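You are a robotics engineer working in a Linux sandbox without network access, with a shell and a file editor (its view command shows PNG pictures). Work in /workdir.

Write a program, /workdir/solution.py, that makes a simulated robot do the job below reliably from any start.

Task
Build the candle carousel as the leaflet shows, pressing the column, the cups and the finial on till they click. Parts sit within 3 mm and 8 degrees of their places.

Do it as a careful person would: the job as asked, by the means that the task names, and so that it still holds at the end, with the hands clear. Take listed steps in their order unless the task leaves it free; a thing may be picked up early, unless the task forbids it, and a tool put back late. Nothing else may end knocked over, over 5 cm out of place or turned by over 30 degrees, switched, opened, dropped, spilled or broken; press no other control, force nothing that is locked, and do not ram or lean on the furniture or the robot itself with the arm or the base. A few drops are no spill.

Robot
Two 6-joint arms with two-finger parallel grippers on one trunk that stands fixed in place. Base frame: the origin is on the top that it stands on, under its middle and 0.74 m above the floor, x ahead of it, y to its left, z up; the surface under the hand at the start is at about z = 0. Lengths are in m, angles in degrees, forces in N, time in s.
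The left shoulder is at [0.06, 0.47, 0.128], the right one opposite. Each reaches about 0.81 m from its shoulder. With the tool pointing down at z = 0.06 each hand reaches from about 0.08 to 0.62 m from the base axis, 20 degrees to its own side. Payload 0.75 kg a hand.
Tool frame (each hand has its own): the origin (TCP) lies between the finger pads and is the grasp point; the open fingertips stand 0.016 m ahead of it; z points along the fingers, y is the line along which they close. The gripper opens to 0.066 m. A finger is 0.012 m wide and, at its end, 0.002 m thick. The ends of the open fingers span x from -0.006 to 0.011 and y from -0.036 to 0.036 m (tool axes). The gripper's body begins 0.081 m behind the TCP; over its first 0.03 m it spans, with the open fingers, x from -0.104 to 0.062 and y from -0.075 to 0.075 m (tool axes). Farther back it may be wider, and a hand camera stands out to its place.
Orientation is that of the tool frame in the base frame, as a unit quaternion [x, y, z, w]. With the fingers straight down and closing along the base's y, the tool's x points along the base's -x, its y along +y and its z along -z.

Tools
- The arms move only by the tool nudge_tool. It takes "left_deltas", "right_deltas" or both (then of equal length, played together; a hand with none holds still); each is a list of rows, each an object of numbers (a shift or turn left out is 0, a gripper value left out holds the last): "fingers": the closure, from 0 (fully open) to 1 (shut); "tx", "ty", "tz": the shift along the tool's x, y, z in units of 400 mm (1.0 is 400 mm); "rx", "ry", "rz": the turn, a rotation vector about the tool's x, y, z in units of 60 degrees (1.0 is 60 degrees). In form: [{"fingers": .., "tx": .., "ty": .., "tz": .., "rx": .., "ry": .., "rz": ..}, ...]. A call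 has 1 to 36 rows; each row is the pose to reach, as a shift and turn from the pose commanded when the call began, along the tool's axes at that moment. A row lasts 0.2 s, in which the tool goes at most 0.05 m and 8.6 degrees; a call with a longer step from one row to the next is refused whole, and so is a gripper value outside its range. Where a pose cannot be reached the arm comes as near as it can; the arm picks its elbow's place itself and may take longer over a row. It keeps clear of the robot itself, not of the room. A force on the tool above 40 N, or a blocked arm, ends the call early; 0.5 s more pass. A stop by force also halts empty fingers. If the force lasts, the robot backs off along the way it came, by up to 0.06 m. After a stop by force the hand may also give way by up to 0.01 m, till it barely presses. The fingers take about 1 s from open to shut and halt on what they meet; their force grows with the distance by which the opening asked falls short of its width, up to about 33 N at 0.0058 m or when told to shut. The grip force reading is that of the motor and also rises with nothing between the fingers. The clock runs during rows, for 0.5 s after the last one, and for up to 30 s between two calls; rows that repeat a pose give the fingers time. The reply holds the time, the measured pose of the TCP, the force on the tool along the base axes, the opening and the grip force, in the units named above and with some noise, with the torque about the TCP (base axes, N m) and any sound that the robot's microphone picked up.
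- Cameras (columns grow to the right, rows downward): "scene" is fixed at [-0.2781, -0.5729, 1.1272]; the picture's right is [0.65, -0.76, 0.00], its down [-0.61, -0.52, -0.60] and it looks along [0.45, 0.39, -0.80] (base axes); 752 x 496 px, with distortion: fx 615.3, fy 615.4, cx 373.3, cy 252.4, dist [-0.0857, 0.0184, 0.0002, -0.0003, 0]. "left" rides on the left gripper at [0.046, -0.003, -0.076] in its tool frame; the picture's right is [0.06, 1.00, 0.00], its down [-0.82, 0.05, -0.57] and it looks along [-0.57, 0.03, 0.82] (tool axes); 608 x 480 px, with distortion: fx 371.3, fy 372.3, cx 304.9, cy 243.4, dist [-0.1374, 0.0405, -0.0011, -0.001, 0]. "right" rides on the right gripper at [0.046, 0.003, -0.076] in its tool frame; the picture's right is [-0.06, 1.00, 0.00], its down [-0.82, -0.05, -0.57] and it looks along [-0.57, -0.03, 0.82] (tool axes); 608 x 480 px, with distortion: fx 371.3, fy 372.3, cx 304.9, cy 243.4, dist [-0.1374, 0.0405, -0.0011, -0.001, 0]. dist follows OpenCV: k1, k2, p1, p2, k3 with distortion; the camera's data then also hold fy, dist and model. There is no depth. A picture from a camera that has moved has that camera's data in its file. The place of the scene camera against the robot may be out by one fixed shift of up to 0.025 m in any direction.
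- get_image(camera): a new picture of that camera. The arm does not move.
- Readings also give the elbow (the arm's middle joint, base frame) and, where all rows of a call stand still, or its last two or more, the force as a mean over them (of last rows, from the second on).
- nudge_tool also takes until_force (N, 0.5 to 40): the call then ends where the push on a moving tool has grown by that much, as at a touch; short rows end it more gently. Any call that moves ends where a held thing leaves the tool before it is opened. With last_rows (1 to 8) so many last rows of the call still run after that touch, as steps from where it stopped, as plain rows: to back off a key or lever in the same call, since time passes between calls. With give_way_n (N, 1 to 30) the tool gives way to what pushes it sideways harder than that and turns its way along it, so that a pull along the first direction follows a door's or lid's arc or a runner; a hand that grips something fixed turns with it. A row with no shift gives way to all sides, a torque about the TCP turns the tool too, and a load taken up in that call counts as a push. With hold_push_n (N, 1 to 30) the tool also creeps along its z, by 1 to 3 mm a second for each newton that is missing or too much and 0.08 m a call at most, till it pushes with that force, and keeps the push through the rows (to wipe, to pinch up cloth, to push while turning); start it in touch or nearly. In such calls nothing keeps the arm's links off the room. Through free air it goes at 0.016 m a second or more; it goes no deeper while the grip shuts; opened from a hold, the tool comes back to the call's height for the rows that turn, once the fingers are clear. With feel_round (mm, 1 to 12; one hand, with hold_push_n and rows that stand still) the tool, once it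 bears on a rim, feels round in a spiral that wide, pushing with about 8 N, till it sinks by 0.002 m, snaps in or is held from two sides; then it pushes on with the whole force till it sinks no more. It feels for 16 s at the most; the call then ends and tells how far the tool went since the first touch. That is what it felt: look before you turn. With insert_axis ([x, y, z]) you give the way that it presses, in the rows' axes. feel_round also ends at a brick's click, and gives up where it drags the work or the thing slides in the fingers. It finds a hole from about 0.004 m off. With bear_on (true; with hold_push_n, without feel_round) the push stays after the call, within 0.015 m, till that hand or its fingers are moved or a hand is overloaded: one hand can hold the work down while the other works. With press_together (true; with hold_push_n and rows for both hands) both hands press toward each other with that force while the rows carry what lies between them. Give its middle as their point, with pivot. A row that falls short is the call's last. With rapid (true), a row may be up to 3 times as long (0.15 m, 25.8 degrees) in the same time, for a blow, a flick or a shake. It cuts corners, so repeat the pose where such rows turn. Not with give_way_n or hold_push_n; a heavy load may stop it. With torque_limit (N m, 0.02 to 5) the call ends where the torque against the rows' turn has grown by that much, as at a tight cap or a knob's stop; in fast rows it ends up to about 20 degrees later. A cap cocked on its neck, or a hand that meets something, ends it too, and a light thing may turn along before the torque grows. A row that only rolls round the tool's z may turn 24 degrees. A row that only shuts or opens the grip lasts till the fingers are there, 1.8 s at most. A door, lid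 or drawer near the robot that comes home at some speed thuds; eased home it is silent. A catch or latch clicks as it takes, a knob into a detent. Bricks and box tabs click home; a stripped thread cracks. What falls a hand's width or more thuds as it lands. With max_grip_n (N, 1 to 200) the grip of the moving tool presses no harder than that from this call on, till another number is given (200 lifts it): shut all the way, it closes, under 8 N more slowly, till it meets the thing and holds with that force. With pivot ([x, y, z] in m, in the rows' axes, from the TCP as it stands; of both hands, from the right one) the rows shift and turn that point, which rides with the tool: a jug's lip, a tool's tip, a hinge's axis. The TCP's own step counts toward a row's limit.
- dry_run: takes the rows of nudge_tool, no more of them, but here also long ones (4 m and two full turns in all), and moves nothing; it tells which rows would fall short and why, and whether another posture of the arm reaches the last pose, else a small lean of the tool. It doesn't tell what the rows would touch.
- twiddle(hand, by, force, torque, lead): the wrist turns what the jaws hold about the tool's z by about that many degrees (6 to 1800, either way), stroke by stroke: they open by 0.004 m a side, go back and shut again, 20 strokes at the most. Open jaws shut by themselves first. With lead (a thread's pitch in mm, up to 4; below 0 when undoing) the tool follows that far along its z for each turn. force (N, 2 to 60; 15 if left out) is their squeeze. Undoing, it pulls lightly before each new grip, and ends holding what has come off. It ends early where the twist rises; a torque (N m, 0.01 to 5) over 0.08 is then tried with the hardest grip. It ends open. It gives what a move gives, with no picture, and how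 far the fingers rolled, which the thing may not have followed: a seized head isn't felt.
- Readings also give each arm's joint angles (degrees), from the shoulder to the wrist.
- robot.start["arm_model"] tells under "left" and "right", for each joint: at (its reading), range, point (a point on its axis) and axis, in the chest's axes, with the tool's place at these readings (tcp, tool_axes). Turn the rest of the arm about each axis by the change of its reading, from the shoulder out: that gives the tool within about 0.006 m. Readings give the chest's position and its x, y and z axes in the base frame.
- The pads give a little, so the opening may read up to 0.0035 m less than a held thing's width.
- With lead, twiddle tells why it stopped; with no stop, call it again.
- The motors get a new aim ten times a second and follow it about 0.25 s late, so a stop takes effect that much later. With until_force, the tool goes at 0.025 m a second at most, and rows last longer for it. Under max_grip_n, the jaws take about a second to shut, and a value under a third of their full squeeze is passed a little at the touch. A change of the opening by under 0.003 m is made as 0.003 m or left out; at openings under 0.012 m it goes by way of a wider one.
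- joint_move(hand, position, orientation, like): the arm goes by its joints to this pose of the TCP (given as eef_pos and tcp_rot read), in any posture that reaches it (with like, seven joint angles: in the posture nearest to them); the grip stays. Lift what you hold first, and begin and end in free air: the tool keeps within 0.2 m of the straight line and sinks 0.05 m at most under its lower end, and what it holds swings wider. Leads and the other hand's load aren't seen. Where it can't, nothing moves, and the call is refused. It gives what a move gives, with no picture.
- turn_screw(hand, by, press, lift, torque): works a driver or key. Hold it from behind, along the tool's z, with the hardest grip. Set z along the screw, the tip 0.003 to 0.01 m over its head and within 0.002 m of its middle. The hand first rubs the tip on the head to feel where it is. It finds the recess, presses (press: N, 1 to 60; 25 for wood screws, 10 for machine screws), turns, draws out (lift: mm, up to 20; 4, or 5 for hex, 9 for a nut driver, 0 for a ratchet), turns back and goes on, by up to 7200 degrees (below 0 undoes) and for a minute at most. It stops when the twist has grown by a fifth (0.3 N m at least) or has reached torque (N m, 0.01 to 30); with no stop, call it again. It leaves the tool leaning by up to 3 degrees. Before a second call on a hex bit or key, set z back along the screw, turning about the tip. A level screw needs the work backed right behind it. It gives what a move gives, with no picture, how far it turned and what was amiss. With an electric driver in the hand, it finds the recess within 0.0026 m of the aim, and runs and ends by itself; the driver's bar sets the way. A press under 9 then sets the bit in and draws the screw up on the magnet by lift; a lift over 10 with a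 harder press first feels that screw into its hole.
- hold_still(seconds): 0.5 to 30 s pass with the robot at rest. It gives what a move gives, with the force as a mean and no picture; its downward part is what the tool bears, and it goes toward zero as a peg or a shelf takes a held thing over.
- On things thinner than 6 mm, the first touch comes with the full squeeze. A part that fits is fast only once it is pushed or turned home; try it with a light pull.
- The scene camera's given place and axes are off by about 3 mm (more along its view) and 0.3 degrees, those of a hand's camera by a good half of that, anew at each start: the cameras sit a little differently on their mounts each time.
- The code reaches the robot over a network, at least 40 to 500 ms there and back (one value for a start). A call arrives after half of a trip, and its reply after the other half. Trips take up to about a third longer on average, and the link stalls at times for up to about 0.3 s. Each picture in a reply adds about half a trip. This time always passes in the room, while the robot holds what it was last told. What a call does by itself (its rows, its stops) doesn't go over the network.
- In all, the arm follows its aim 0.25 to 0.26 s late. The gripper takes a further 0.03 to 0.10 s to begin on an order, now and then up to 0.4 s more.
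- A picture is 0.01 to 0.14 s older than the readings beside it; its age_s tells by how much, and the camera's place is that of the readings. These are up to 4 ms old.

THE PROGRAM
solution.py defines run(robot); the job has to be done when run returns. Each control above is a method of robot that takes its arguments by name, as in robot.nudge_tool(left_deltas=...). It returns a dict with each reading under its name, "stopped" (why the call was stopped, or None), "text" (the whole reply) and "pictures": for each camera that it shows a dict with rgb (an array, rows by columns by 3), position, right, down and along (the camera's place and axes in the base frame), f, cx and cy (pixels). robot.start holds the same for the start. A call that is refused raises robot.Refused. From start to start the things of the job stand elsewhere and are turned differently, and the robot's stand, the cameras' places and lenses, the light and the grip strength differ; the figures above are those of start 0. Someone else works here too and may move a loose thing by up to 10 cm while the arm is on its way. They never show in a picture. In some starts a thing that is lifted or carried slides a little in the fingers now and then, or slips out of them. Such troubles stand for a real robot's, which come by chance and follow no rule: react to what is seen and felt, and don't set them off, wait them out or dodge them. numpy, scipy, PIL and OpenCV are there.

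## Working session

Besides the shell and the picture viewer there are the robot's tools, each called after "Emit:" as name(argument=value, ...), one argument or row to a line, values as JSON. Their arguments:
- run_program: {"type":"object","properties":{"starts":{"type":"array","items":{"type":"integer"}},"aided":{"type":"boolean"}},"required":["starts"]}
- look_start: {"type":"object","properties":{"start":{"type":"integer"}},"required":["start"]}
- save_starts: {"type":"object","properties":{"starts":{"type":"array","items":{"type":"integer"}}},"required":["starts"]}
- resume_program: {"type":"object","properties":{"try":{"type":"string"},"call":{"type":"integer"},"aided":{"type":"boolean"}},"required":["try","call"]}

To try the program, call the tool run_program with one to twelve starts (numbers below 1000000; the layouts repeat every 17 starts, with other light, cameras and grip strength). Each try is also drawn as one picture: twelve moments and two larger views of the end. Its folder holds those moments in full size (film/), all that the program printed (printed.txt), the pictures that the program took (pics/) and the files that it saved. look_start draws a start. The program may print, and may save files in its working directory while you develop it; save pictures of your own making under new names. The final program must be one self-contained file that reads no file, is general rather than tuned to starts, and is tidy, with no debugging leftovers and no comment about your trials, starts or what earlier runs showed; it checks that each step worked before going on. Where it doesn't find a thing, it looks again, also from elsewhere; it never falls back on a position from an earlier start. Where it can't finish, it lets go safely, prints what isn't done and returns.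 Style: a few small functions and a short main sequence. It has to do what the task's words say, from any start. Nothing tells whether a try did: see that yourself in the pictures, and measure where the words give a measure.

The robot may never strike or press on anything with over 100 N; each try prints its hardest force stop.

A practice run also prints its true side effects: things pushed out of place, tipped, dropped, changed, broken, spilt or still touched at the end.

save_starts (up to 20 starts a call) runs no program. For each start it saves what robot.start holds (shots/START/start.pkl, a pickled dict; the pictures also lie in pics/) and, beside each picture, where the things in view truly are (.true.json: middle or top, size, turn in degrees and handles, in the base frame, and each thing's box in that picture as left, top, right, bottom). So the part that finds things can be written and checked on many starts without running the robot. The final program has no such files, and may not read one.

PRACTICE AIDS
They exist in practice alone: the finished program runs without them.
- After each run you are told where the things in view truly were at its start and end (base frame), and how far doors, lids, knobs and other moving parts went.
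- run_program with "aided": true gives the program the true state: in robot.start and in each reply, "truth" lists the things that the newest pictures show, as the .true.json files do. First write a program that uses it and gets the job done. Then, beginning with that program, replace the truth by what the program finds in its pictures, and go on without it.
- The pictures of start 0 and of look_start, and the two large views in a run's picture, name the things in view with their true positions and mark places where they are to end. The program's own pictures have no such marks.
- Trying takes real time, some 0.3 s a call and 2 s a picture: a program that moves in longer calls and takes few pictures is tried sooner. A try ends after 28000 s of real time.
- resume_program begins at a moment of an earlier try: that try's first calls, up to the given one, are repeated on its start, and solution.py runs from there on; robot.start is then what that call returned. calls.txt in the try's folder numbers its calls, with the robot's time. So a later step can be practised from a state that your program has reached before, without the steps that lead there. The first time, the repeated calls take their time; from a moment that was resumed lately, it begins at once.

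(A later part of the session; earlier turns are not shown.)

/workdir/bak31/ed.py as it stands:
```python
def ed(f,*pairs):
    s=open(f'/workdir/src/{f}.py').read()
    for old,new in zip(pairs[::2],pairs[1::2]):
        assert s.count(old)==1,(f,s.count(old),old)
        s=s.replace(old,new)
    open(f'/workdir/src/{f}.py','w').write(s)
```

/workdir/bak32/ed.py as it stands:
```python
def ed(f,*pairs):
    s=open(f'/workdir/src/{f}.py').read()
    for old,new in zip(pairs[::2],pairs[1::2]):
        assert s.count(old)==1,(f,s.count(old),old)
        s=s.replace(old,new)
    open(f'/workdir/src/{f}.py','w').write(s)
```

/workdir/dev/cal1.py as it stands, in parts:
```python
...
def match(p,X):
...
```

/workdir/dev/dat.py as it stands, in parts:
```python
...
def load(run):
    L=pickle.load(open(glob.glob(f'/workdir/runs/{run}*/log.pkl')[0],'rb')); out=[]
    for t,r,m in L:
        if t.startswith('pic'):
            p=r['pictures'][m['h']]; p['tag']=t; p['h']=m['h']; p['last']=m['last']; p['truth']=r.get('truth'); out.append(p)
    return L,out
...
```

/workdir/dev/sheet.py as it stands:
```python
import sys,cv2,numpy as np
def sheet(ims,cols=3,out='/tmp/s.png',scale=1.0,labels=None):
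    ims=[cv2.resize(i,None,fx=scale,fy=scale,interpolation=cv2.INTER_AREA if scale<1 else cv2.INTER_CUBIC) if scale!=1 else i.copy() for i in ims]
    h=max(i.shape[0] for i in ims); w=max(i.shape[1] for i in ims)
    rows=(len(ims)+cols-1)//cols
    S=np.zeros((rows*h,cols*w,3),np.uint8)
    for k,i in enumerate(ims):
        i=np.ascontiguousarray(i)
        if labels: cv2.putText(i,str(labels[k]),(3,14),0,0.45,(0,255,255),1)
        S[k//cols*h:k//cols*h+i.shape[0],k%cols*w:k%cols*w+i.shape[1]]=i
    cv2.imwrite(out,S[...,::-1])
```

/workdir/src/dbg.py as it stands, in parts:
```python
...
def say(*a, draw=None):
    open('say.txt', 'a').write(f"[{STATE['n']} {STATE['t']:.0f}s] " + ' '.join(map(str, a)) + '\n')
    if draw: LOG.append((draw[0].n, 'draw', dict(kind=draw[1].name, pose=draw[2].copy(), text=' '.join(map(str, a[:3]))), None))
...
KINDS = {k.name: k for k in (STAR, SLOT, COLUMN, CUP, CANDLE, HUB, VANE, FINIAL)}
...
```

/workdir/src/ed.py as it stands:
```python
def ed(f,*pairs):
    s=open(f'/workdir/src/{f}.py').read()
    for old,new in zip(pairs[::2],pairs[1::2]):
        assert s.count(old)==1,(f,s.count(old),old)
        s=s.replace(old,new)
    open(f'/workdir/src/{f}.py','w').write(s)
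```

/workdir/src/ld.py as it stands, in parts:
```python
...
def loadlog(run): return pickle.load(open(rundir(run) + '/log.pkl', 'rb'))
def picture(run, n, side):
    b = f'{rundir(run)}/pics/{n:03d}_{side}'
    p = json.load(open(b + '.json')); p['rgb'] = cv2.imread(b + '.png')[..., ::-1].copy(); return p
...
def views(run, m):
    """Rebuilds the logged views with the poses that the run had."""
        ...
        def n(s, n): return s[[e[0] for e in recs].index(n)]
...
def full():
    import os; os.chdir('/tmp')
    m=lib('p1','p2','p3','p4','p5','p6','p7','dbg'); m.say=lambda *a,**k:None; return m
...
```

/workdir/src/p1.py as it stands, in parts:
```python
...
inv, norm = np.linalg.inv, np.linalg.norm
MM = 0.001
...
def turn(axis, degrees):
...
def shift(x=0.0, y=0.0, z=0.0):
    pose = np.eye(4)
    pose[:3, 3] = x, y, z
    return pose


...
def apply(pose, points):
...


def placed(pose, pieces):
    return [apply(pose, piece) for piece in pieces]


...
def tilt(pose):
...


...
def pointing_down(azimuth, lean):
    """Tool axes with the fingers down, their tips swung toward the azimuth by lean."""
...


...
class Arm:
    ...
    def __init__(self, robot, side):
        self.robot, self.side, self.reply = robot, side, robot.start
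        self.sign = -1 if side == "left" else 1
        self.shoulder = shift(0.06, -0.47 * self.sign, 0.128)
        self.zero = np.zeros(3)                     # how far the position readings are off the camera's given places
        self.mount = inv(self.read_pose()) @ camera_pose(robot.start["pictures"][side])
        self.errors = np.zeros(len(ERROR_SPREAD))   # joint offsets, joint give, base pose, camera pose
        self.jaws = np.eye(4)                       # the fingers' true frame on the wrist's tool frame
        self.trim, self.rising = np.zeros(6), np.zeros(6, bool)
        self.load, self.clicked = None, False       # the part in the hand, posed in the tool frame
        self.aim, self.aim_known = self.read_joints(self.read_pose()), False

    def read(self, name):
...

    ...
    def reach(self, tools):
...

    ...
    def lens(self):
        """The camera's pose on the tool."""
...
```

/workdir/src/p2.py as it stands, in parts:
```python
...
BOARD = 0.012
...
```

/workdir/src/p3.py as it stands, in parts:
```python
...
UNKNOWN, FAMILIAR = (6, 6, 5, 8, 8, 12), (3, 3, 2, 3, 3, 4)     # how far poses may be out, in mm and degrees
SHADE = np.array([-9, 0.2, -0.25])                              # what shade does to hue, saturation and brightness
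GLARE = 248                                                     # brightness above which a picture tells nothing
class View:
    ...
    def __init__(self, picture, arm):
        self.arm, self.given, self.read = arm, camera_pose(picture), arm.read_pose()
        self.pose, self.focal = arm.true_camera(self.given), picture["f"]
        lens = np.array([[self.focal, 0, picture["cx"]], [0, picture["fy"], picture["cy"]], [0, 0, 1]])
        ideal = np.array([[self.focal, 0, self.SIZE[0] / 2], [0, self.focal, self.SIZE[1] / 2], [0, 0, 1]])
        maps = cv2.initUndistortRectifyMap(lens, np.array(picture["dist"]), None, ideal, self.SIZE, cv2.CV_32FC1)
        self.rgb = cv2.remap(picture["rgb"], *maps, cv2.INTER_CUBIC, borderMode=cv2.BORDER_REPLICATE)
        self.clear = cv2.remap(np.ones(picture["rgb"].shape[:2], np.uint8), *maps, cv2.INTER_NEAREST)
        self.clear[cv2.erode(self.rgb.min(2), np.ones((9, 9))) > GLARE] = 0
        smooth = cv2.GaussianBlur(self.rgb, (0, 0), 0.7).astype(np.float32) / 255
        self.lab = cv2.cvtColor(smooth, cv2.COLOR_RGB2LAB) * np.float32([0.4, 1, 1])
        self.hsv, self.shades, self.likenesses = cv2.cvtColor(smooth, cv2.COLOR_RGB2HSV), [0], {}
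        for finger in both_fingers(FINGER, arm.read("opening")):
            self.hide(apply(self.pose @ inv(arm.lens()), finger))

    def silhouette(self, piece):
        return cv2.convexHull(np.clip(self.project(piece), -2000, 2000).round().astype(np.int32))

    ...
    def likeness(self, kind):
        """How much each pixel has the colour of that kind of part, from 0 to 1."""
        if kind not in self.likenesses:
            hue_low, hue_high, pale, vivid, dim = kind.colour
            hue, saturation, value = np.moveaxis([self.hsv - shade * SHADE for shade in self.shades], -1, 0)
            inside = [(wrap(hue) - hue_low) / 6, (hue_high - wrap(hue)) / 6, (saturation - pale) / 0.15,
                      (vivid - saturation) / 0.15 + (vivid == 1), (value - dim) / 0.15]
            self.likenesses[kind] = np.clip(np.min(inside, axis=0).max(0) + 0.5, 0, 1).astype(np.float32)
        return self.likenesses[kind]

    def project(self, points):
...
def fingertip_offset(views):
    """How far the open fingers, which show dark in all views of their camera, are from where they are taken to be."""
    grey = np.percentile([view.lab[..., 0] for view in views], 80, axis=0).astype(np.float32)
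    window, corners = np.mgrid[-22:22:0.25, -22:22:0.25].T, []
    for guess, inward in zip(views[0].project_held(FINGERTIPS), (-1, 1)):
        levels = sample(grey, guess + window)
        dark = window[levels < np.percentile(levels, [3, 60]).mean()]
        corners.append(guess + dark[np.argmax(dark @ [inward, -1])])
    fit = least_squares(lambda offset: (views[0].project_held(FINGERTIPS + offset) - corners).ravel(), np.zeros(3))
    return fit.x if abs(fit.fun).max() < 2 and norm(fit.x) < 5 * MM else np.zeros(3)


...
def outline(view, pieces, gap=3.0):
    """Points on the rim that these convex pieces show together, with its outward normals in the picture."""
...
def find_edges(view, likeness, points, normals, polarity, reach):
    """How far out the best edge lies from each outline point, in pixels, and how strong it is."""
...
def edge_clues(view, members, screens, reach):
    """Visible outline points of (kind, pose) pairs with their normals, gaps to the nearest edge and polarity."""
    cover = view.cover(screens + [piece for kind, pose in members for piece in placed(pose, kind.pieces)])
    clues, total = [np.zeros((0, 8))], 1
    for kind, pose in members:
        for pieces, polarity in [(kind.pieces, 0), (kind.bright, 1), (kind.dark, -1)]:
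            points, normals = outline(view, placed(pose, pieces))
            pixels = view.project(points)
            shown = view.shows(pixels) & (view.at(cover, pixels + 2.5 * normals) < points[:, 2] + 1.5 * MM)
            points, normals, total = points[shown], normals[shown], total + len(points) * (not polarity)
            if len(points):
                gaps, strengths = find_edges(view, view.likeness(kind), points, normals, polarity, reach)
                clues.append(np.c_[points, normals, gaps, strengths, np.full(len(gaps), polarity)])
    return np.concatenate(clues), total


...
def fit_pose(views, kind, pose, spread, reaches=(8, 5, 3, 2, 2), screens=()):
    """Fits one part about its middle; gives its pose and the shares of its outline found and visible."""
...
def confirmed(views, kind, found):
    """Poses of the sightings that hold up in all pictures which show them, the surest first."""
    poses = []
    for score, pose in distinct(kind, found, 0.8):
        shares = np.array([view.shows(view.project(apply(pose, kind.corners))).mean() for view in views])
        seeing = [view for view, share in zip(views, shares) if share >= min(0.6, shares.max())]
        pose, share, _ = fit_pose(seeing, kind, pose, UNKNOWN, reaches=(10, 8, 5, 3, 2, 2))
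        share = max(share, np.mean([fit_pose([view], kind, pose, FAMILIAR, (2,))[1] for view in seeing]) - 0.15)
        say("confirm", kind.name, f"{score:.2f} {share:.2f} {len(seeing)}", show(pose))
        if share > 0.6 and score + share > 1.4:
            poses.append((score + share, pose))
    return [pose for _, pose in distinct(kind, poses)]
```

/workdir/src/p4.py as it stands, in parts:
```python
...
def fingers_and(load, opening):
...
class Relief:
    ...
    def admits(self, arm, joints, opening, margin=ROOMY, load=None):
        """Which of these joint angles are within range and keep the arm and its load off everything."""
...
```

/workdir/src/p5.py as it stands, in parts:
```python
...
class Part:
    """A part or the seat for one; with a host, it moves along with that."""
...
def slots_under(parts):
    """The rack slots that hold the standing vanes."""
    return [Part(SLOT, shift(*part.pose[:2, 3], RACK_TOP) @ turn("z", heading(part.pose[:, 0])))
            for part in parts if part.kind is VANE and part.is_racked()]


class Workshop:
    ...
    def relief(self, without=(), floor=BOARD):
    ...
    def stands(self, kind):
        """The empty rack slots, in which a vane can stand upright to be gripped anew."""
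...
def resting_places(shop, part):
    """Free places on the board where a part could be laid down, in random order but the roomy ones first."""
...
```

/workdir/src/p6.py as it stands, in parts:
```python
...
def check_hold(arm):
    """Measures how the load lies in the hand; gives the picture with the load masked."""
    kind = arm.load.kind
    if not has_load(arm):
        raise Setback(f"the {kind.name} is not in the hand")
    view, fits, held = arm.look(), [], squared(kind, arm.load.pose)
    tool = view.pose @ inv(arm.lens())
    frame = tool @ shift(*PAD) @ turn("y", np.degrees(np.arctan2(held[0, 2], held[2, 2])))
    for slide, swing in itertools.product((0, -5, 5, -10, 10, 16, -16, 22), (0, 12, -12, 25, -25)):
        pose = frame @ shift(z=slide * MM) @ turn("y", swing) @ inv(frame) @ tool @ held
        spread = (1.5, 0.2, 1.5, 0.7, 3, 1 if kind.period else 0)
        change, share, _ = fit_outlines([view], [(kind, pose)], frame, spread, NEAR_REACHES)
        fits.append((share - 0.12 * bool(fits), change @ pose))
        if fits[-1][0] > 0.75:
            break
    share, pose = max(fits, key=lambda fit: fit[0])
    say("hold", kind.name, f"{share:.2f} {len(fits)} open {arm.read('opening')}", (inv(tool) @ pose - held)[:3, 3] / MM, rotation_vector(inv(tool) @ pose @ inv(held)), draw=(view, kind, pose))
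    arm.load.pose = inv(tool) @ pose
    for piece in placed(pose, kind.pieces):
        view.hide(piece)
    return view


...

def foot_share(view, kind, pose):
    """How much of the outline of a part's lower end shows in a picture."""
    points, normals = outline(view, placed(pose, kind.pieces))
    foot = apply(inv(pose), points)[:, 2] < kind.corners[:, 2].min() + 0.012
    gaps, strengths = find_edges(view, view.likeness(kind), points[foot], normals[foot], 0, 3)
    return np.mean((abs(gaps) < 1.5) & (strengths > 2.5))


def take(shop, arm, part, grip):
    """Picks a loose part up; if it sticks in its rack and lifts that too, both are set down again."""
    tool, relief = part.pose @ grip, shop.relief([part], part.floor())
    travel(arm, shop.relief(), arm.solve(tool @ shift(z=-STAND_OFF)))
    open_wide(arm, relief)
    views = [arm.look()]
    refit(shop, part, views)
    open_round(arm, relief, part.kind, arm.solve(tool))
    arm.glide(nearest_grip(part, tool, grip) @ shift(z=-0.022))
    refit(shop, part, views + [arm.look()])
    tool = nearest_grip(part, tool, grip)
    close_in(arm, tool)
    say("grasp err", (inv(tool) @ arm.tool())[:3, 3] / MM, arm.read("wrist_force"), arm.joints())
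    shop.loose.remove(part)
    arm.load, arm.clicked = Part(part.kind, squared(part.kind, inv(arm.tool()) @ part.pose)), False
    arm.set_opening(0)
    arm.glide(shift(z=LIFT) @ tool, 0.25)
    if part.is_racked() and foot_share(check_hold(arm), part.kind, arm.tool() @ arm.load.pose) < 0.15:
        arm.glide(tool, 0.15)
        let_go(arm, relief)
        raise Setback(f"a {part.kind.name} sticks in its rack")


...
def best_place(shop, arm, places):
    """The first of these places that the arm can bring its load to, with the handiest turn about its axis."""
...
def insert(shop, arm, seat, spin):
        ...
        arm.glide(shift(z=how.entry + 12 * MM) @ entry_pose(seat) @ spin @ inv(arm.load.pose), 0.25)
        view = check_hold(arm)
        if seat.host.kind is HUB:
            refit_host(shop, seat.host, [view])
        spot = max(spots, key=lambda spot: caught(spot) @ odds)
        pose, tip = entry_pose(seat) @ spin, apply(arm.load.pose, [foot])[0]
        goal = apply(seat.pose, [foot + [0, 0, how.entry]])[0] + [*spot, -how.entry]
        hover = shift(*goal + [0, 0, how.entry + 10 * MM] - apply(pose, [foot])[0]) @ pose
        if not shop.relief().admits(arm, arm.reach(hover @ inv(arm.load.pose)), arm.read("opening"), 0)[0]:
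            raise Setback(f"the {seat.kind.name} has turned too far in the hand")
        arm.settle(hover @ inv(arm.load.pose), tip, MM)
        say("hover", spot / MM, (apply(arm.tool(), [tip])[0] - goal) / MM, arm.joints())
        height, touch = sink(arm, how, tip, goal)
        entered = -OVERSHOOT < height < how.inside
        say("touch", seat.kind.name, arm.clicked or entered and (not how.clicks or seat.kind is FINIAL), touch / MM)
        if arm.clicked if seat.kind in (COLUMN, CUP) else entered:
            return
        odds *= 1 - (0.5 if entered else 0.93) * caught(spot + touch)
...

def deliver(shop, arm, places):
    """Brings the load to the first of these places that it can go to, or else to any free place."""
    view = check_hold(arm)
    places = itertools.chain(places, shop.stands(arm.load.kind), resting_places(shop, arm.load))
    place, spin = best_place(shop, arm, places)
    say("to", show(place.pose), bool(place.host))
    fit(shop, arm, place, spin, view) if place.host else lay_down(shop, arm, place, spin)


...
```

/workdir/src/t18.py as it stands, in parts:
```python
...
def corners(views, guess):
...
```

```bash
cd /workdir; grep -n "SETBACK" runs/032_start445/say.txt | cut -c1-110; ./sy 032_start445 1130 1700 'confirm|  down|checkpoint|examine vane|search' | cut -c1-125 | awk '/finial|SETBACK|hub|end|hover|TURN|PRESS|to \[/' | head -90
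```

```text
239:[125 534s] SETBACK the left arm fell short: stopped in row 7 (left hand): the held thing left the tool; th
391:[348 1006s] SETBACK a cup is not where it was
598:[650 1559s] SETBACK the right arm fell short: stopped in row 6 (right hand): the held thing left the tool;
620:[685 1642s] SETBACK the right arm fell short: stopped in row 2 (right hand): the force on the tool passed 
632:[718 1714s] SETBACK the right hand does not get to its place
644:[755 1798s] SETBACK the right hand does not get to its place
655:[766 1824s] SETBACK a hub lay where no hand could take it
1024:[1248 2669s] SETBACK the finial does not go into its seat
1158:[1379 2894s] SETBACK the finial does not go into its seat
1273:[1495 3100s] SETBACK the finial does not go into its seat
1135 hold finial 0.98 1 open 0.0202 [-0.7 -0.3 -0] [0.4 0.3 -0.7]
1135 to [270 -93 219] t2.7@-101 y2.2 True
1139 hold finial 0.31 40 open 0.02 [1 0.1 0.5] [-0.1 -0.9 0.1]
1139 host hub 0.81 0.31 [-0.7 -0.3 0.7] [270 -92 186] t2.8@-104 y2.1 1
1142 hold finial 0.21 40 open 0.02 [-0.2 0 -0.2] [0.1 -0.8 -0.2]
1142 host hub 0.63 0.10 [0.2 -0.8 0.1] [270 -93 186] t2.8@-102 y2.6 1
1144 hover [0 0] [-0.7 0.2 19] [39 -10 114 64 53 -88]
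1155 end [0.8 1.1 9.7] 9.2 False
1156 touch finial False [0.6 1]
1158 hold finial 0.27 40 open 0.0198 [-0.1 0.1 0.1] [0 -0.9 -0.1]
1158 host hub 0.68 0.12 [-0 -0.8 0.4] [270 -94 187] t1.1@-28 y2.2 1
1161 hover [0 -1.5] [-0 -0.2 17] [39 -8.3 110 60 58 -83]
1172 end [-0.6 0.9 9.4] 8.4 False
1173 touch finial False [-0.3 1.3]
1175 hold finial 0.22 40 open 0.0198 [-0.1 0 0.6] [-0.2 -0.7 0.3]
1175 host hub 0.72 0.11 [0.4 0 0] [271 -94 187] t0.3@44 y1.8 1
1176 hover [0.5 -2.5] [0.1 -0.1 18] [40 -9.2 109 57 56 -80]
1187 end [0.1 1.3 9.3] 8.6 False
1188 touch finial False [0.2 1]
1190 hold finial 0.24 40 open 0.0198 [-0.1 0.1 0.1] [-0.2 -0.7 0.3]
1190 host hub 0.74 0.12 [-0.2 -0.4 -0.1] [270 -94 187] t2.6@81 y1.1 1
1192 hover [-1 2.5] [0.7 -0 17] [43 -8.6 107 51 54 -73]
1203 end [0.3 1.4 8.7] 8.1 False
1204 touch finial False [0.3 1.1]
1206 hold finial 0.16 40 open 0.02 [-0.3 0.1 0.5] [0.1 -0.7 -0.2]
1206 host hub 0.68 0.12 [0.2 0.5 -0.1] [270 -94 186] t2.8@85 y0.3 1
1207 hover [-2 1] [0.4 -0.5 19] [42 -8.9 107 51 55 -73]
1218 end [0.5 1 8.8] 6.2 False
1219 touch finial False [0.4 0.9]
1221 hold finial 0.21 40 open 0.02 [-0.3 -0 0.9] [-0.1 0 0.1]
1221 host hub 0.70 0.11 [-0.1 -0.1 0.1] [270 -94 187] t1.8@75 y0.1 1
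1224 hover [-1 -2.5] [-0.4 0 18] [43 -10 108 50 54 -72]
1235 end [0.9 1.4 9.3] 8.0 False
1236 touch finial False [1 1.4]
1238 hold finial 0.19 40 open 0.0198 [-0.3 0 1.5] [0.1 -0.2 -0.1]
1238 host hub 0.71 0.13 [-0.1 -0.7 0] [270 -94 187] t2.7@91 y0.1 1
1239 hover [-1 -3] [0.5 0.9 17] [42 -9.5 107 49 56 -71]
1247 end [0.5 0.4 8.9] 8.1 False
1248 touch finial False [0.6 0.4]
1248 SETBACK the finial does not go into its seat
1259 host hub 0.74 0.74 [0.8 1.2 0.3] [270 -93 186] t2.7@96 y-0.8 1
1259 examine finial 0.26 0.90 [4.1 -4.8 1.3] 2.8
1262 hold finial 0.20 40 open 0.0198 [-0.3 0 1] [-0 -0.3 0]
1262 to [270 -92 220] t2.7@96 y-0.8 True
1266 hold finial 0.28 40 open 0.0198 [0.4 -0.2 -0.8] [0.1 0.5 -0.2]
1266 host hub 0.79 0.34 [0.1 0.6 -0.4] [271 -93 186] t2.6@97 y-0.8 1
1269 hold finial 0.30 40 open 0.0198 [1.5 -0.2 1.9] [0.1 -0.5 -0.1]
1269 host hub 0.66 0.13 [-0.3 -1.8 0.8] [270 -94 187] t2.8@94 y-0.4 1
1271 hover [0 0] [-0.1 -0.8 17] [43 -10 108 48 53 -69]
1282 end [0.8 0.4 9] 8.2 False
1283 touch finial False [0.9 0.4]
1285 hold finial 0.26 40 open 0.0198 [-0.2 -0.3 0] [0.2 -1.1 -0.3]
1285 host hub 0.72 0.13 [-0 0.4 -0.2] [270 -94 186] t2.9@96 y-0.8 1
1286 hover [-0.5 -1] [-0.4 0.5 18] [43 -9.4 106 47 56 -69]
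1297 end [0.3 1.2 9.1] 6.8 False
1298 touch finial False [0.7 1.4]
1300 hold finial 0.31 40 open 0.0198 [-0 -0.1 -0] [-0 -0.6 0.1]
1300 host hub 0.66 0.13 [0.6 0.8 0.1] [271 -93 186] t2.1@115 y-1.2 1
1302 hover [0 -2] [-0.2 0.5 20] [43 -10 106 46 55 -68]
1314 end [-1 -0.1 9.1] 8.9 False
1315 touch finial False [-0.9 0.1]
1317 hold finial 0.35 40 open 0.0198 [-0.2 -0.3 0.4] [0.2 -0.5 -0.3]
1317 host hub 0.68 0.12 [0 0.3 0.2] [271 -93 187] t2.5@-158 y-1.0 1
1318 hover [-0.5 2.5] [-0.1 1 17] [44 -11 109 48 51 -71]
1329 end [-0 1.4 7.9] 7.8 False
1330 touch finial False [-0.2 1.6]
1332 hold finial 0.27 40 open 0.0198 [-0.2 -0.2 1] [0.4 -0.5 -0.5]
1332 host hub 0.72 0.13 [-0.6 -0.4 0.1] [270 -93 187] t0.8@92 y-2.2 1
1335 hover [1.5 -2] [-0.5 0.4 19] [43 -10 106 45 55 -66]
1346 end [0.3 0.4 8.2] 9.1 False
1347 touch finial False [0.3 0.4]
1349 hold finial 0.39 40 open 0.0198 [-0.1 -0.2 -0.4] [0.3 -0.4 -0.4]
1349 host hub 0.66 0.13 [0.3 -0.2 -0.5] [271 -93 186] t1.3@71 y-1.9 1
1351 hover [-1.5 1.5] [1 0.5 19] [43 -9.8 106 46 54 -67]
1363 end [0 1.5 8.7] 9.0 False
1364 touch finial False [0.8 0.7]
1366 hold finial 0.34 40 open 0.0198 [-0.2 -0.3 0.8] [0.2 -0.5 -0.3]
1366 host hub 0.66 0.14 [-0.3 0.6 0.3] [270 -93 186] t1.0@84 y-2.0 1
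1368 hover [-2 0] [-0.2 -0.2 17] [44 -9.7 105 45 56 -66]
1378 end [-0.1 1.8 8] 8.1 False
1379 touch finial False [-0 1.8]
1379 SETBACK the finial does not go into its seat
1391 host hub 0.75 0.77 [0.3 0.1 -0.5] [271 -93 186] t1.8@105 y-2.7 1
1391 examine finial 0.31 0.97 [-0.4 1 -0.8] 3.6
1395 hold finial 0.29 40 open 0.0195 [4.2 -0 0.4] [0 1 -0]
1395 to [270 -92 220] t1.8@105 y-2.7 True
1399 hold finial 0.28 40 open 0.0195 [0.1 -0 -0.8] [0.1 -0.2 -0.1]
1399 host hub 0.73 0.30 [-0.2 0.4 0.1] [270 -92 186] t1.6@101 y-2.4 1
1402 hold finial 0.27 40 open 0.0195 [0.2 0 -0.9] [0 0.2 -0.1]
1402 host hub 0.66 0.11 [-0.2 -0.4 -0.2] [270 -93 186] t1.8@107 y-2.6 1
```

```bash
cd /workdir; ./st 032; for r in 443 444 447; do grep -B3 SETBACK runs/032_start$r/say.txt | grep -v "down" | cut -c1-140; done
```

```text
438 col + cup +++++ can +++++ hub + van +-----
441 col + cup +++++ can +++++ hub + van ++++++ fin +
[216 679s] checkpoint
[216 679s] MOVE cup right from [ 339.4 -149.1   13.2] t0.7@-170 y-169.7 to [414.    3.8  34.2] t0.1@-11 y0.1 True lean 30
[221 692s] refit cup 0.07 [-0.5  0.2 -0.1] [ 338.9 -149.    13.1] t1.2@-82 y-169.5
[221 692s] SETBACK a cup is not where it was
--
[270 805s] detour 1.6517727367987423 101.0 115
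[270 805s] MOVE cup left from [449.8  75.9  35.8] t119.4@102 y-77.7 to [399.5 142.2  22.5] t60.0@96 y95.6 False lean -75
[277 834s] refit cup 0.47 [ 0.8 -1.5  0.6] [450.5  74.4  36.4] t119.3@102 y-78.0
[277 834s] SETBACK a cup is not where it was
[376 978s] MOVE candle right from [309.1 144.7  20.3] t0.2@-101 y-100.6 to [ 359.4 -122.2   48.1] t0.1@-105 y-0.1 True lean 30
[380 993s] refit candle 0.97 [-0.5  0.4  1. ] [308.6 145.   21.4] t0.3@35 y-100.3
[383 997s] refit candle 0.97 [-0.1 -0.6  0.1] [308.5 144.5  21.4] t0.6@57 y35.6
[394 1015s] SETBACK the right hand does not get to its place
[458 1012s] to [410.7  11.5  47.3] t0.2@-6 y0.6 True
[460 1017s] hold candle 0.97 1 open 0.0126 [ 0.1 -0.2  0.3] [ 0.4  0.2 -0.1]
[460 1017s] host star base 0.44 0.09 [-0.7 -0.9  0.2] [325.9   9.8  12.2] t0.3@-11 y0.5 1
[460 1017s] SETBACK the star base is not where it wasTraceback (most recent call last):
  File "/workdir/./st", line 7, in <module>
    for l in open(d+'/say.txt'):
             ~~~~^^^^^^^^^^^^^^
FileNotFoundError: [Errno 2] No such file or directory: '/workdir/runs/032_start442/say.txt'
```

```bash
cd /workdir/src; export OMP_NUM_THREADS=1; python dr.py 032_start445 1135 1139 1262 1395 032_start443 221f 277; ../sy 032_start445 1480 1700 'confirm|  down|checkpoint|examine vane|search' | cut -c1-125 | head -24;  ../sy 032_start443 221 240 'confirm|  down|checkpoint' | cut -c1-125 | head -14; grep -h "hold" ../runs/032*/say.txt | awk '$5<0.5{print $4}' | sort | uniq -c
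```

```text
1480 touch finial False [0.1 0.7]
1482 hold finial 0.31 40 open 0.0195 [0.1 -0 -0.3] [0.1 0.2 -0.1]
1482 host hub 0.65 0.09 [-0.1 -0.6 0.3] [271 -94 186] t2.2@95 y-5.0 1
1483 hover [2 1] [-0.5 0.1 19] [42 -6.8 103 49 59 -74]
1494 end [-1 1.3 10] 8.2 False
1495 touch finial False [-1 1.3]
1495 SETBACK the finial does not go into its seat
1509 host star base 0.82 0.45 [0 0.1 -0.2] [271 -92 12] t0.0@24 y0.1 1
1509 examine candle 0.89 0.76 [-1.5 2.5 -0.6] 2.1
1509 examine candle 0.90 0.32 [-0.5 0.2 0] 1.0
1509 examine candle 0.90 0.53 [0.9 0.4 0.3] 0.4
1509 examine candle 0.91 0.46 [0.2 1.8 -0.7] 2.0
1509 examine candle 0.00 0.00 [-0 0 0] 0.0
1509 host hub 0.75 0.73 [-0.2 0.9 -0] [271 -93 186] t2.5@85 y-6.8 1
1509 examine finial 0.27 0.92 [0.2 0.4 -1.2] 1.4
1513 hold finial 0.22 40 open 0.0195 [-0.1 -0 -0.3] [0.1 -0.2 -0.1]
1513 to [389 -174 12] t0.0@0 y0.0 False
1518 hold finial 0.29 40 open 0.0195 [-0.1 0 0.5] [0 -0.2 -0.1]
1522 end [1.3 1.2 5.3] 5.9 False
1527 refit finial 0.91 [6.3 -1.8 1.7] [395 -176 13] t0.4@60 y0.5
1527 MOVE finial right from [395 -176 13] t0.4@60 y59 to [271 -91 220] t2.5@85 y-6.8 True lean 45
1530 refit finial 0.98 [0.9 -1.1 0.5] [396 -177 14] t2.0@124 y59
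1533 refit finial 0.99 [0.2 -0.2 0.1] [396 -177 14] t3.0@123 y123
1539 grasp err [-0.4 0.3 -0] [0.6, -0.3, 0.7] [22 27 97 46 68 -119]
221 refit cup 0.07 [-0.5 0.2 -0.1] [338 -149 13] t1.2@-82 y-169
221 SETBACK a cup is not where it was
232 host star base 0.79 0.96 [-0.8 0.4 -0.6] [329 4 11] t0.1@-158 y-1.0 1
232 examine cup 0.23 0.98 [5.5 6.8 0.7] 1.2
232 examine cup 0.10 0.98 [-0.7 -1.7 -1] 0.5
232 examine cup 0.22 0.98 [-3.7 5.9 1.3] 1.2
232 examine cup 0.19 0.92 [2.2 2 -1.4] 1.4
237 search [0.3 -0.2 0] 0 [] ['[378 -167 16] t0.8@167 y167']
240 search [0.3 -0.2 0] 3 [] ['[377 -167 40] t179@4 y-176']
240 detour 24 101 120
240 MOVE cup right from [377 -167 40] t179@4 y-176 to [447 73 35] t120@102 y-78 False lean -180
     28 finial
      1 vane
```

View /tmp/a.png

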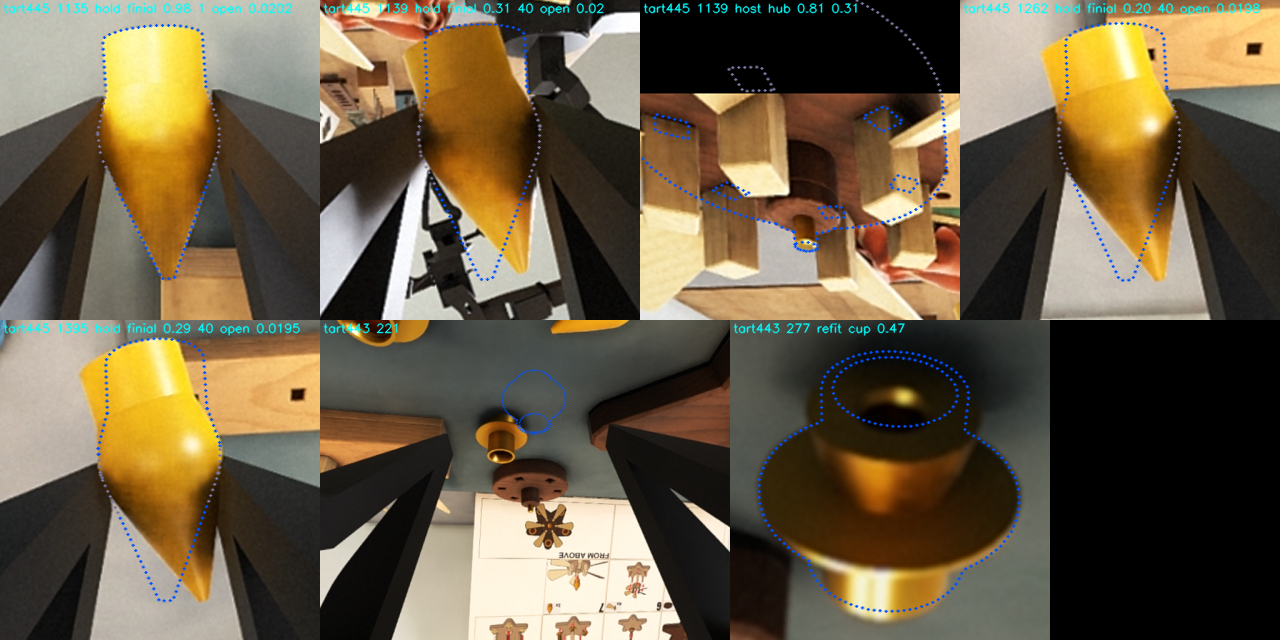

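```bash
cd /workdir/src; export OMP_NUM_THREADS=1; cat > t61.py <<'E'
from ld import *
m=full()
for run in sys.argv[1:]:
    L=loadlog(run); V=views(run,m); out=[]
    for e in L:
        if e[1]=='draw' and e[2]['text'].startswith('refit cup'):
            v=V.n(e[0]); k=m.CUP; p=e[2]['pose']
            flip=p@m.shift(z=0.027)@m.turn('y',180)
            a=m.fit_pose([v],k,p,m.FAMILIAR,m.NEAR_REACHES)[1]; b=m.fit_pose([v],k,flip,m.FAMILIAR,m.NEAR_REACHES)[1]
            out.append(f"{e[0]}:t{m.tilt(p):.0f} {a:.2f}/{b:.2f}")
    print(run[-3:],' '.join(out),flush=True)
E
python t61.py 032_start443 032_start438 032_start445 032_start451 031_start426
```

```text
443 178:t1 0.88/0.56 181:t1 0.88/0.50 221:t1 0.07/0.08 243:t179 1.00/0.92 246:t178 1.00/0.87 270:t119 1.00/1.00 277:t119 0.47/0.85 301:t0 0.93/0.65 304:t0 0.95/0.61 344:t60 1.00/1.00 347:t60 1.00/1.00 391:t1 0.97/1.00 394:t1 0.97/1.00 433:t0 0.95/1.00 436:t1 0.94/1.00
438 263:t0 0.94/1.00 266:t0 0.93/1.00 306:t180 0.99/0.89 309:t179 1.00/0.91 334:t120 1.00/1.00 339:t121 0.49/0.93 466:t177 0.94/0.87 469:t177 0.96/0.87 501:t120 1.00/1.00 505:t121 0.46/0.92 527:t59 0.90/0.59 530:t59 0.93/0.67 569:t59 0.97/0.94 572:t59 0.92/0.83 613:t58 1.00/1.00 616:t58 1.00/1.00 661:t0 0.96/1.00 664:t0 0.96/1.00
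445 201:t1 1.00/1.00 204:t0 0.98/1.00 235:t1 0.97/1.00 238:t1 0.97/1.00 275:t1 0.97/1.00 278:t1 0.94/1.00 310:t1 0.97/1.00 313:t0 0.97/1.00 348:t0 0.00/0.00 377:t0 0.97/1.00 380:t0 0.97/1.00
451 180:t0 0.88/0.72 183:t0 0.91/0.59 222:t0 0.91/0.73 225:t0 0.90/0.65 261:t0 0.97/0.96 264:t0 0.96/0.83 306:t0 1.00/1.00 309:t0 1.00/1.00 344:t0 1.00/1.00 347:t0 0.97/1.00
426 223:t1 0.93/0.55 226:t0 0.94/0.55 311:t60 0.61/0.37 314:t59 0.60/0.39 343:t60 1.00/1.00 346:t60 1.00/1.00 388:t1 0.93/0.55 391:t1 0.88/0.52 432:t0 0.92/0.69 435:t0 0.92/0.61 475:t0 0.93/0.98 478:t0 0.93/0.82 543:t0 0.98/1.00 546:t0 0.97/0.99 583:t179 1.00/0.97 586:t178 1.00/0.95 609:t122 1.00/1.00 613:t122 0.48/0.84 639:t58 0.98/0.92 642:t58 0.98/0.80 687:t0 0.99/1.00 690:t0 0.96/0.98
```

```bash
cd /workdir; ./sy 032_start443 233 240 '' 'confirm|search' | cut -c1-100; ./sy 032_start438 270 470 '' 'confirm cup|SETB' | cut -c1-100 | head -40; cat src/t51.py
```

```text
237 confirm cup 1.10 0.97 1 [378 -167 16] t0.8@167 y1.3
237 confirm cup 0.49 0.72 1 [438 3.8 18] t52@174 y179
237 search [0.3 -0.2 0] 0 [] ['[378 -167 16] t0.8@167 y167']
240 confirm cup 1.28 0.99 2 [378 -167 14] t0.6@147 y1.2
240 confirm cup 1.28 1.00 2 [377 -167 40] t179@4 y-178
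240 confirm cup 0.49 0.38 1 [438 3.9 15] t49@172 y176
240 search [0.3 -0.2 0] 3 [] ['[377 -167 40] t179@4 y-176']
339 SETBACK a cup is not where it was
356 confirm cup 0.96 0.73 1 [252 -227 17] t58@-83 y-80
356 confirm cup 0.81 0.63 1 [266 -243 29] t111@163 y-20
356 confirm cup 0.75 0.70 1 [252 -225 25] t99@-84 y93
358 confirm cup 0.98 0.79 2 [252 -227 20] t57@-83 y-81
358 confirm cup 0.83 0.55 2 [266 -242 31] t116@164 y-15
358 confirm cup 0.81 0.48 2 [243 -247 28] t108@34 y-146
358 confirm cup 0.75 0.61 2 [251 -224 33] t99@-82 y97
360 confirm cup 0.99 0.76 3 [252 -227 21] t57@-83 y-79
360 confirm cup 0.83 0.56 3 [266 -242 31] t112@163 y-18
360 confirm cup 0.81 0.47 3 [243 -246 30] t109@33 y-148
360 confirm cup 0.77 0.61 3 [251 -224 34] t99@-82 y87
360 confirm cup 0.77 0.50 3 [257 -251 24] t70@103 y108
360 confirm cup 0.59 0.83 1 [365 -76 18] t52@-135 y-133
362 confirm cup 0.99 0.76 3 [252 -227 21] t57@-83 y-79
362 confirm cup 0.83 0.56 3 [266 -242 31] t112@163 y-18
362 confirm cup 0.81 0.47 3 [243 -246 30] t109@33 y-148
362 confirm cup 0.77 0.61 3 [251 -224 34] t99@-82 y87
362 confirm cup 0.77 0.50 3 [257 -251 24] t70@103 y108
362 confirm cup 0.59 0.83 1 [365 -76 18] t52@-135 y-133
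364 confirm cup 1.07 0.77 4 [252 -227 21] t57@-83 y-85
364 confirm cup 0.93 0.45 4 [263 -233 20] t55@-157 y-158
364 confirm cup 0.92 0.48 4 [255 -248 33] t121@97 y-81
364 confirm cup 0.83 0.51 4 [266 -242 31] t112@163 y-14
364 confirm cup 0.81 0.47 4 [243 -245 32] t109@33 y-145
364 confirm cup 0.78 0.51 4 [256 -238 41] t171@-166 y174
364 confirm cup 0.77 0.52 4 [252 -224 32] t99@-82 y99
364 confirm cup 0.77 0.47 4 [257 -252 19] t71@105 y105
364 confirm cup 0.64 0.62 2 [354 -103 30] t116@80 y-97
364 confirm cup 0.59 0.65 1 [362 -80 16] t55@-135 y-133
367 confirm cup 1.07 0.77 4 [252 -227 21] t57@-83 y-85
367 confirm cup 0.93 0.45 4 [263 -233 20] t55@-157 y-158
367 confirm cup 0.92 0.48 4 [255 -248 33] t121@97 y-81
367 confirm cup 0.91 0.62 4 [199 -162 -0.1] t2.8@176 y1.7
367 confirm cup 0.90 0.59 4 [200 -162 29] t175@-10 y-179
367 confirm cup 0.83 0.51 4 [266 -242 31] t112@163 y-14
367 confirm cup 0.81 0.47 4 [243 -245 32] t109@33 y-145
367 confirm cup 0.78 0.51 4 [256 -238 41] t171@-166 y174
367 confirm cup 0.77 0.52 4 [252 -224 32] t99@-82 y99
367 confirm cup 0.77 0.47 4 [257 -252 19] t71@105 y105
"""t51 run:checkpoint ...: replays the search that followed a setback, with the logged pictures"""
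from ld import *
import os,time,re
m=full()
for a in sys.argv[1:]:
    run,n=a.split(':'); n=int(n); V=views(run,m); shop=state(m,run,n); shop.trouble_spot=np.zeros(3)
    for arm in shop.arms: arm.load=None
    rows=[(int(l[1:].split()[0]),l) for l in open(rundir(run)+'/say.txt') if l[0]=='[']
    S=[]
    for k,l in rows:
        if k>n and '] search' in l: S.append((k,int(re.search(r'\] (\d) \[',l)[1])))
        elif S and re.search('SETBACK|MOVE|SHOVE',l): break
    S=S[:int(os.environ.get('N',18))]; it=iter(S); used=[]; last={}
    def look(*a): used.append(next(it)[0]); last.clear(); return V.n(used[-1])
    shop.look=look; m.search_spots=lambda shop:((None,s) for _,s in S); before=list(shop.loose); t=time.time()
    m.say=lambda *a,**k: a[0]=='confirm' and last.update({a[2]:a[3]})
    m.search(shop); new=[p for p in shop.loose if p not in before]
    print(a,'views',len(used),'of',len(S),[(p.kind.name,m.show(p.pose)) for p in new],[k for k,v in last.items() if any(m.show(p.pose)[:12]==v[:12] for p in new)] or list(last)[:3],f'{time.time()-t:.0f}s',flush=True)Traceback (most recent call last):
  File "/workdir/./sy", line 12, in <module>
    print(m[1],t[:150])
    ~~~~~^^^^^^^^^^^^^^
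BrokenPipeError: [Errno 32] Broken pipe
```

```bash
cd /workdir; grep -H "\] hold" runs/0{27,29,30,31,32}*/say.txt | sed 's/:\[/ /; s/.*start//; s/\/say.txt//' | awk '{for(i=1;i<=NF;i++) if($i=="hold"){k=$(i+1); s=$(i+2)}; if(s<0.55) print $1,k,s}' | awk '{a[$1" "$2]=a[$1" "$2]" "$3} END{for(k in a) print k,substr(a[k],1,70)}' | sort; grep -H "\] host" runs/0{27,29,30,31,32}*/say.txt | sed 's/star base/star/; s/rack slot/slot/; s/:\[/ /; s/.*start//; s/\/say.txt//' | awk '{for(i=1;i<=NF;i++) if($i=="host"){k=$(i+1); s=$(i+2); h=$(i+3)}; if(s<0.45&&h>0.05) print $1,$2,k,s,h}' | tr '\n' ';'
```

```text
375 candle  0.53
375 cup  0.52
375 hub  0.46
379 cup  0.52
380 cup  0.48 0.43 0.36 0.45 0.54
381 cup  0.54
385 cup  0.52 0.52
386 vane  0.54
390 hub  0.54
395 hub  0.49
402 hub  0.49
413 vane  0.51 0.42 0.42 0.53 0.48 0.54 0.46 0.54 0.52 0.44 0.47
429 cup  0.15
438 vane  0.54 0.39 0.54
445 finial  0.31 0.21 0.27 0.22 0.24 0.16 0.21 0.19 0.20 0.28 0.30 0.26 0.31 0.35
447 hub  0.53
388 150 star 0.12 0.32;388 158 star 0.08 0.94;413 902 hub 0.32 0.19;413 921 hub 0.24 0.38;413 939 slot 0.12 0.98;413 956 hub 0.04 0.23;413 973 hub 0.26 0.12;413 989 slot 0.13 0.98;413 1009 hub 0.40 0.09;413 1021 slot 0.09 0.98;446 908 hub 0.41 0.11;446 930 slot 0.00 0.96;446 1073 slot 0.00 0.96;446 1219 slot 0.00 0.81;447 460 star 0.44 0.09;
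```

```bash
cd /workdir/src; export OMP_NUM_THREADS=1; python - <<'E'
from ed import ed
ed('p3','''        smooth = cv2.GaussianBlur(self.rgb, (0, 0), 0.7).astype(np.float32) / 255
        self.lab = cv2.cvtColor(smooth, cv2.COLOR_RGB2LAB) * np.float32([0.4, 1, 1])
        self.hsv, self.shades, self.likenesses = cv2.cvtColor(smooth, cv2.COLOR_RGB2HSV), [0], {}
''','''        self.shades, self.likenesses = [0], {}
''',
'''    def silhouette(self, piece):''','''    def colours(self, conversion):
        return cv2.cvtColor(cv2.GaussianBlur(self.rgb, (0, 0), 0.7).astype(np.float32) / 255, conversion)

    @functools.cached_property
    def lab(self):
        return self.colours(cv2.COLOR_RGB2LAB) * np.float32([0.4, 1, 1])

    def silhouette(self, piece):''',
'''            hue, saturation, value = np.moveaxis([self.hsv - shade * SHADE for shade in self.shades], -1, 0)
''','''            hsv = self.colours(cv2.COLOR_RGB2HSV)
            hue, saturation, value = np.moveaxis([hsv - shade * SHADE for shade in self.shades], -1, 0)
''',
'''            self.likenesses[kind] = np.clip(np.min(inside, axis=0).max(0) + 0.5, 0, 1).astype(np.float32)
        return self.likenesses[kind]
''','''            self.likenesses[kind] = (255 * np.clip(np.min(inside, axis=0).max(0) + 0.5, 0, 1)).astype(np.uint8)
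        return self.likenesses[kind] / np.float32(255)
''',
'SHADE = np.array([-9, 0.2, -0.25])                              #','SHADE = np.float32([-9, 0.2, -0.25])                            #',
'''    grey = np.percentile([view.lab[..., 0] for view in views], 80, axis=0).astype(np.float32)
''','''    greys = [view.colours(cv2.COLOR_RGB2LAB)[..., 0].astype(np.float16) for view in views]
    grey = np.sort(greys, axis=0)[round(0.8 * (len(views) - 1))].astype(np.float32)
''',
'''            poses.append((score + share, pose))''','''            poses.append((score + share - 0.1 * (tilt(pose) > 150), pose))''',
'"""Poses of the sightings that hold up in all pictures which show them, the surest first."""','"""Poses of the sightings that hold up in all pictures, the surest first; upside down is the less likely."""',
'''            if len(points):
                gaps, strengths = find_edges(view, view.likeness(kind), points''','''            if len(points):
                gaps, strengths = find_edges(view, view.likeness(kind), points''')
ed('p1','''        self.load, self.clicked = None, False       # the part in the hand, posed in the tool frame
''','''        self.load, self.clicked = None, False       # the part in the hand, posed in the tool frame
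        self.hold_known = True                      # whether the last picture showed the load as it is posed
''')
ed('p6','''    arm.load.pose = inv(tool) @ pose
''','''    arm.load.pose, arm.hold_known = inv(tool) @ pose, share > 0.35
''',
'''def foot_share(view, kind, pose):
    """How much of the outline of a part's lower end shows in a picture."""
    points, normals = outline(view, placed(pose, kind.pieces))
    foot = apply(inv(pose), points)[:, 2] < kind.corners[:, 2].min() + 0.012
    gaps, strengths = find_edges(view, view.likeness(kind), points[foot], normals[foot], 0, 3)
    return np.mean((abs(gaps) < 1.5) & (strengths > 2.5))
''','''def foot_share(arm):
    """How much of the outline of the load's lower end the camera sees."""
    view, kind = check_hold(arm), arm.load.kind
    pose = view.pose @ inv(arm.lens()) @ arm.load.pose
    points, normals = outline(view, placed(pose, kind.pieces))
    foot = apply(inv(pose), points)[:, 2] < kind.corners[:, 2].min() + 0.012
    _, strengths = find_edges(view, view.likeness(kind), points[foot], normals[foot], 0, 3)
    return np.mean(strengths > 2.5)
''',
'foot_share(check_hold(arm), part.kind, arm.tool() @ arm.load.pose) < 0.15','foot_share(arm) < 0.4',
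'''        if not shop.relief().admits(arm, arm.reach(hover @ inv(arm.load.pose)), arm.read("opening"), 0)[0]:
''','''        joints = arm.reach(hover @ inv(arm.load.pose))
        if not (arm.hold_known and shop.relief().admits(arm, joints, arm.read("opening"), 0)[0]):
''',
'''def deliver(shop, arm, places):
    """Brings the load to the first of these places that it can go to, or else to any free place."""
    view = check_hold(arm)
    places = itertools.chain(places, shop.stands(arm.load.kind), resting_places(shop, arm.load))
    place, spin = best_place(shop, arm, places)
''','''def places_as_held(shop, arm):
    """Places just over the free board for a load that is held too crookedly to be laid down in one of its ways."""
    for place in itertools.islice(resting_places(shop, arm.load), 100):
        tool = pointing_down(shop.dice.uniform(0, 360), shop.dice.uniform(-30, 30))
        lowest, middle = apply(tool, fingers_and(arm.load, 0))[:, 2].min(), apply(tool, [arm.load.middle()])[0]
        yield Part(place.kind, shift(*(place.middle() - middle)[:2], BOARD + 4 * MM - lowest) @ tool @ arm.load.pose)


def deliver(shop, arm, seats):
    """Brings the load to the first of these seats that it can go to, or else to any free place."""
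    view = check_hold(arm)
    seats = [*seats, *shop.stands(arm.load.kind)] if arm.hold_known and seats is not None else []
    places = itertools.chain(seats, itertools.islice(resting_places(shop, arm.load), 200), places_as_held(shop, arm))
    place, spin = best_place(shop, arm, places)
''')
E
cat > t62.py <<'E'
from ld import *
import re
m=full()
def share(view,kind,pose):
    points, normals = m.outline(view, m.placed(pose, kind.pieces))
    f12 = m.apply(m.inv(pose), points)[:, 2] < kind.corners[:, 2].min() + 0.012
    g, s = m.find_edges(view, view.likeness(kind), points[f12], normals[f12], 0, 3)
    return round(float(np.mean(s>2.5)),2), round(float(np.mean((abs(g) < 1.5) & (s > 2.5))),2)
res=[]
for d in sorted(sum([glob.glob(f'/workdir/runs/{r}*') for r in sys.argv[1:]],[])):
    run=d.split('/')[-1]
    try: L=loadlog(run)
    except Exception: continue
    V=views(run,m); want=False; ns=[]
    for l in open(d+'/say.txt'):
        mm=re.match(r'\[(\d+) \d+s\] (.*)',l)
        if not mm: continue
        if mm[2].startswith('MOVE'): want=bool(re.match(r'MOVE (vane) \w+ from \[.*?\] t\d\.',mm[2]))
        if want and mm[2].startswith('hold'): ns.append(int(mm[1])); want=False
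    for n in ns:
        D=[e[2] for e in L if e[1]=='draw' and e[0]==n][0]; k=m.KINDS[D['kind']]
        res.append((*share(V.n(n),k,D['pose']),run[-3:],n))
print(len(res),sorted(res)[:12]); print(sorted(res,key=lambda r:r[1])[:8])
E
time python t62.py 029 030 032
```

```text
184 [(0.04, 0.04, '413', 897), (0.11, 0.02, '424', 1152), (0.24, 0.08, '424', 1191), (0.58, 0.5, '410', 1096), (0.65, 0.48, '422', 1051), (0.74, 0.37, '391', 843), (0.74, 0.62, '443', 892), (0.78, 0.78, '443', 999), (0.83, 0.67, '397', 915), (0.83, 0.83, '404', 840), (0.83, 0.83, '424', 1107), (0.83, 0.83, '450', 888)]
[(0.11, 0.02, '424', 1152), (0.04, 0.04, '413', 897), (0.24, 0.08, '424', 1191), (0.96, 0.17, '451', 874), (1.0, 0.31, '394', 890), (0.74, 0.37, '391', 843), (0.85, 0.38, '397', 956), (1.0, 0.39, '449', 825)]
real	0m24.869s
user	0m18.889s
sys	0m1.602s
```

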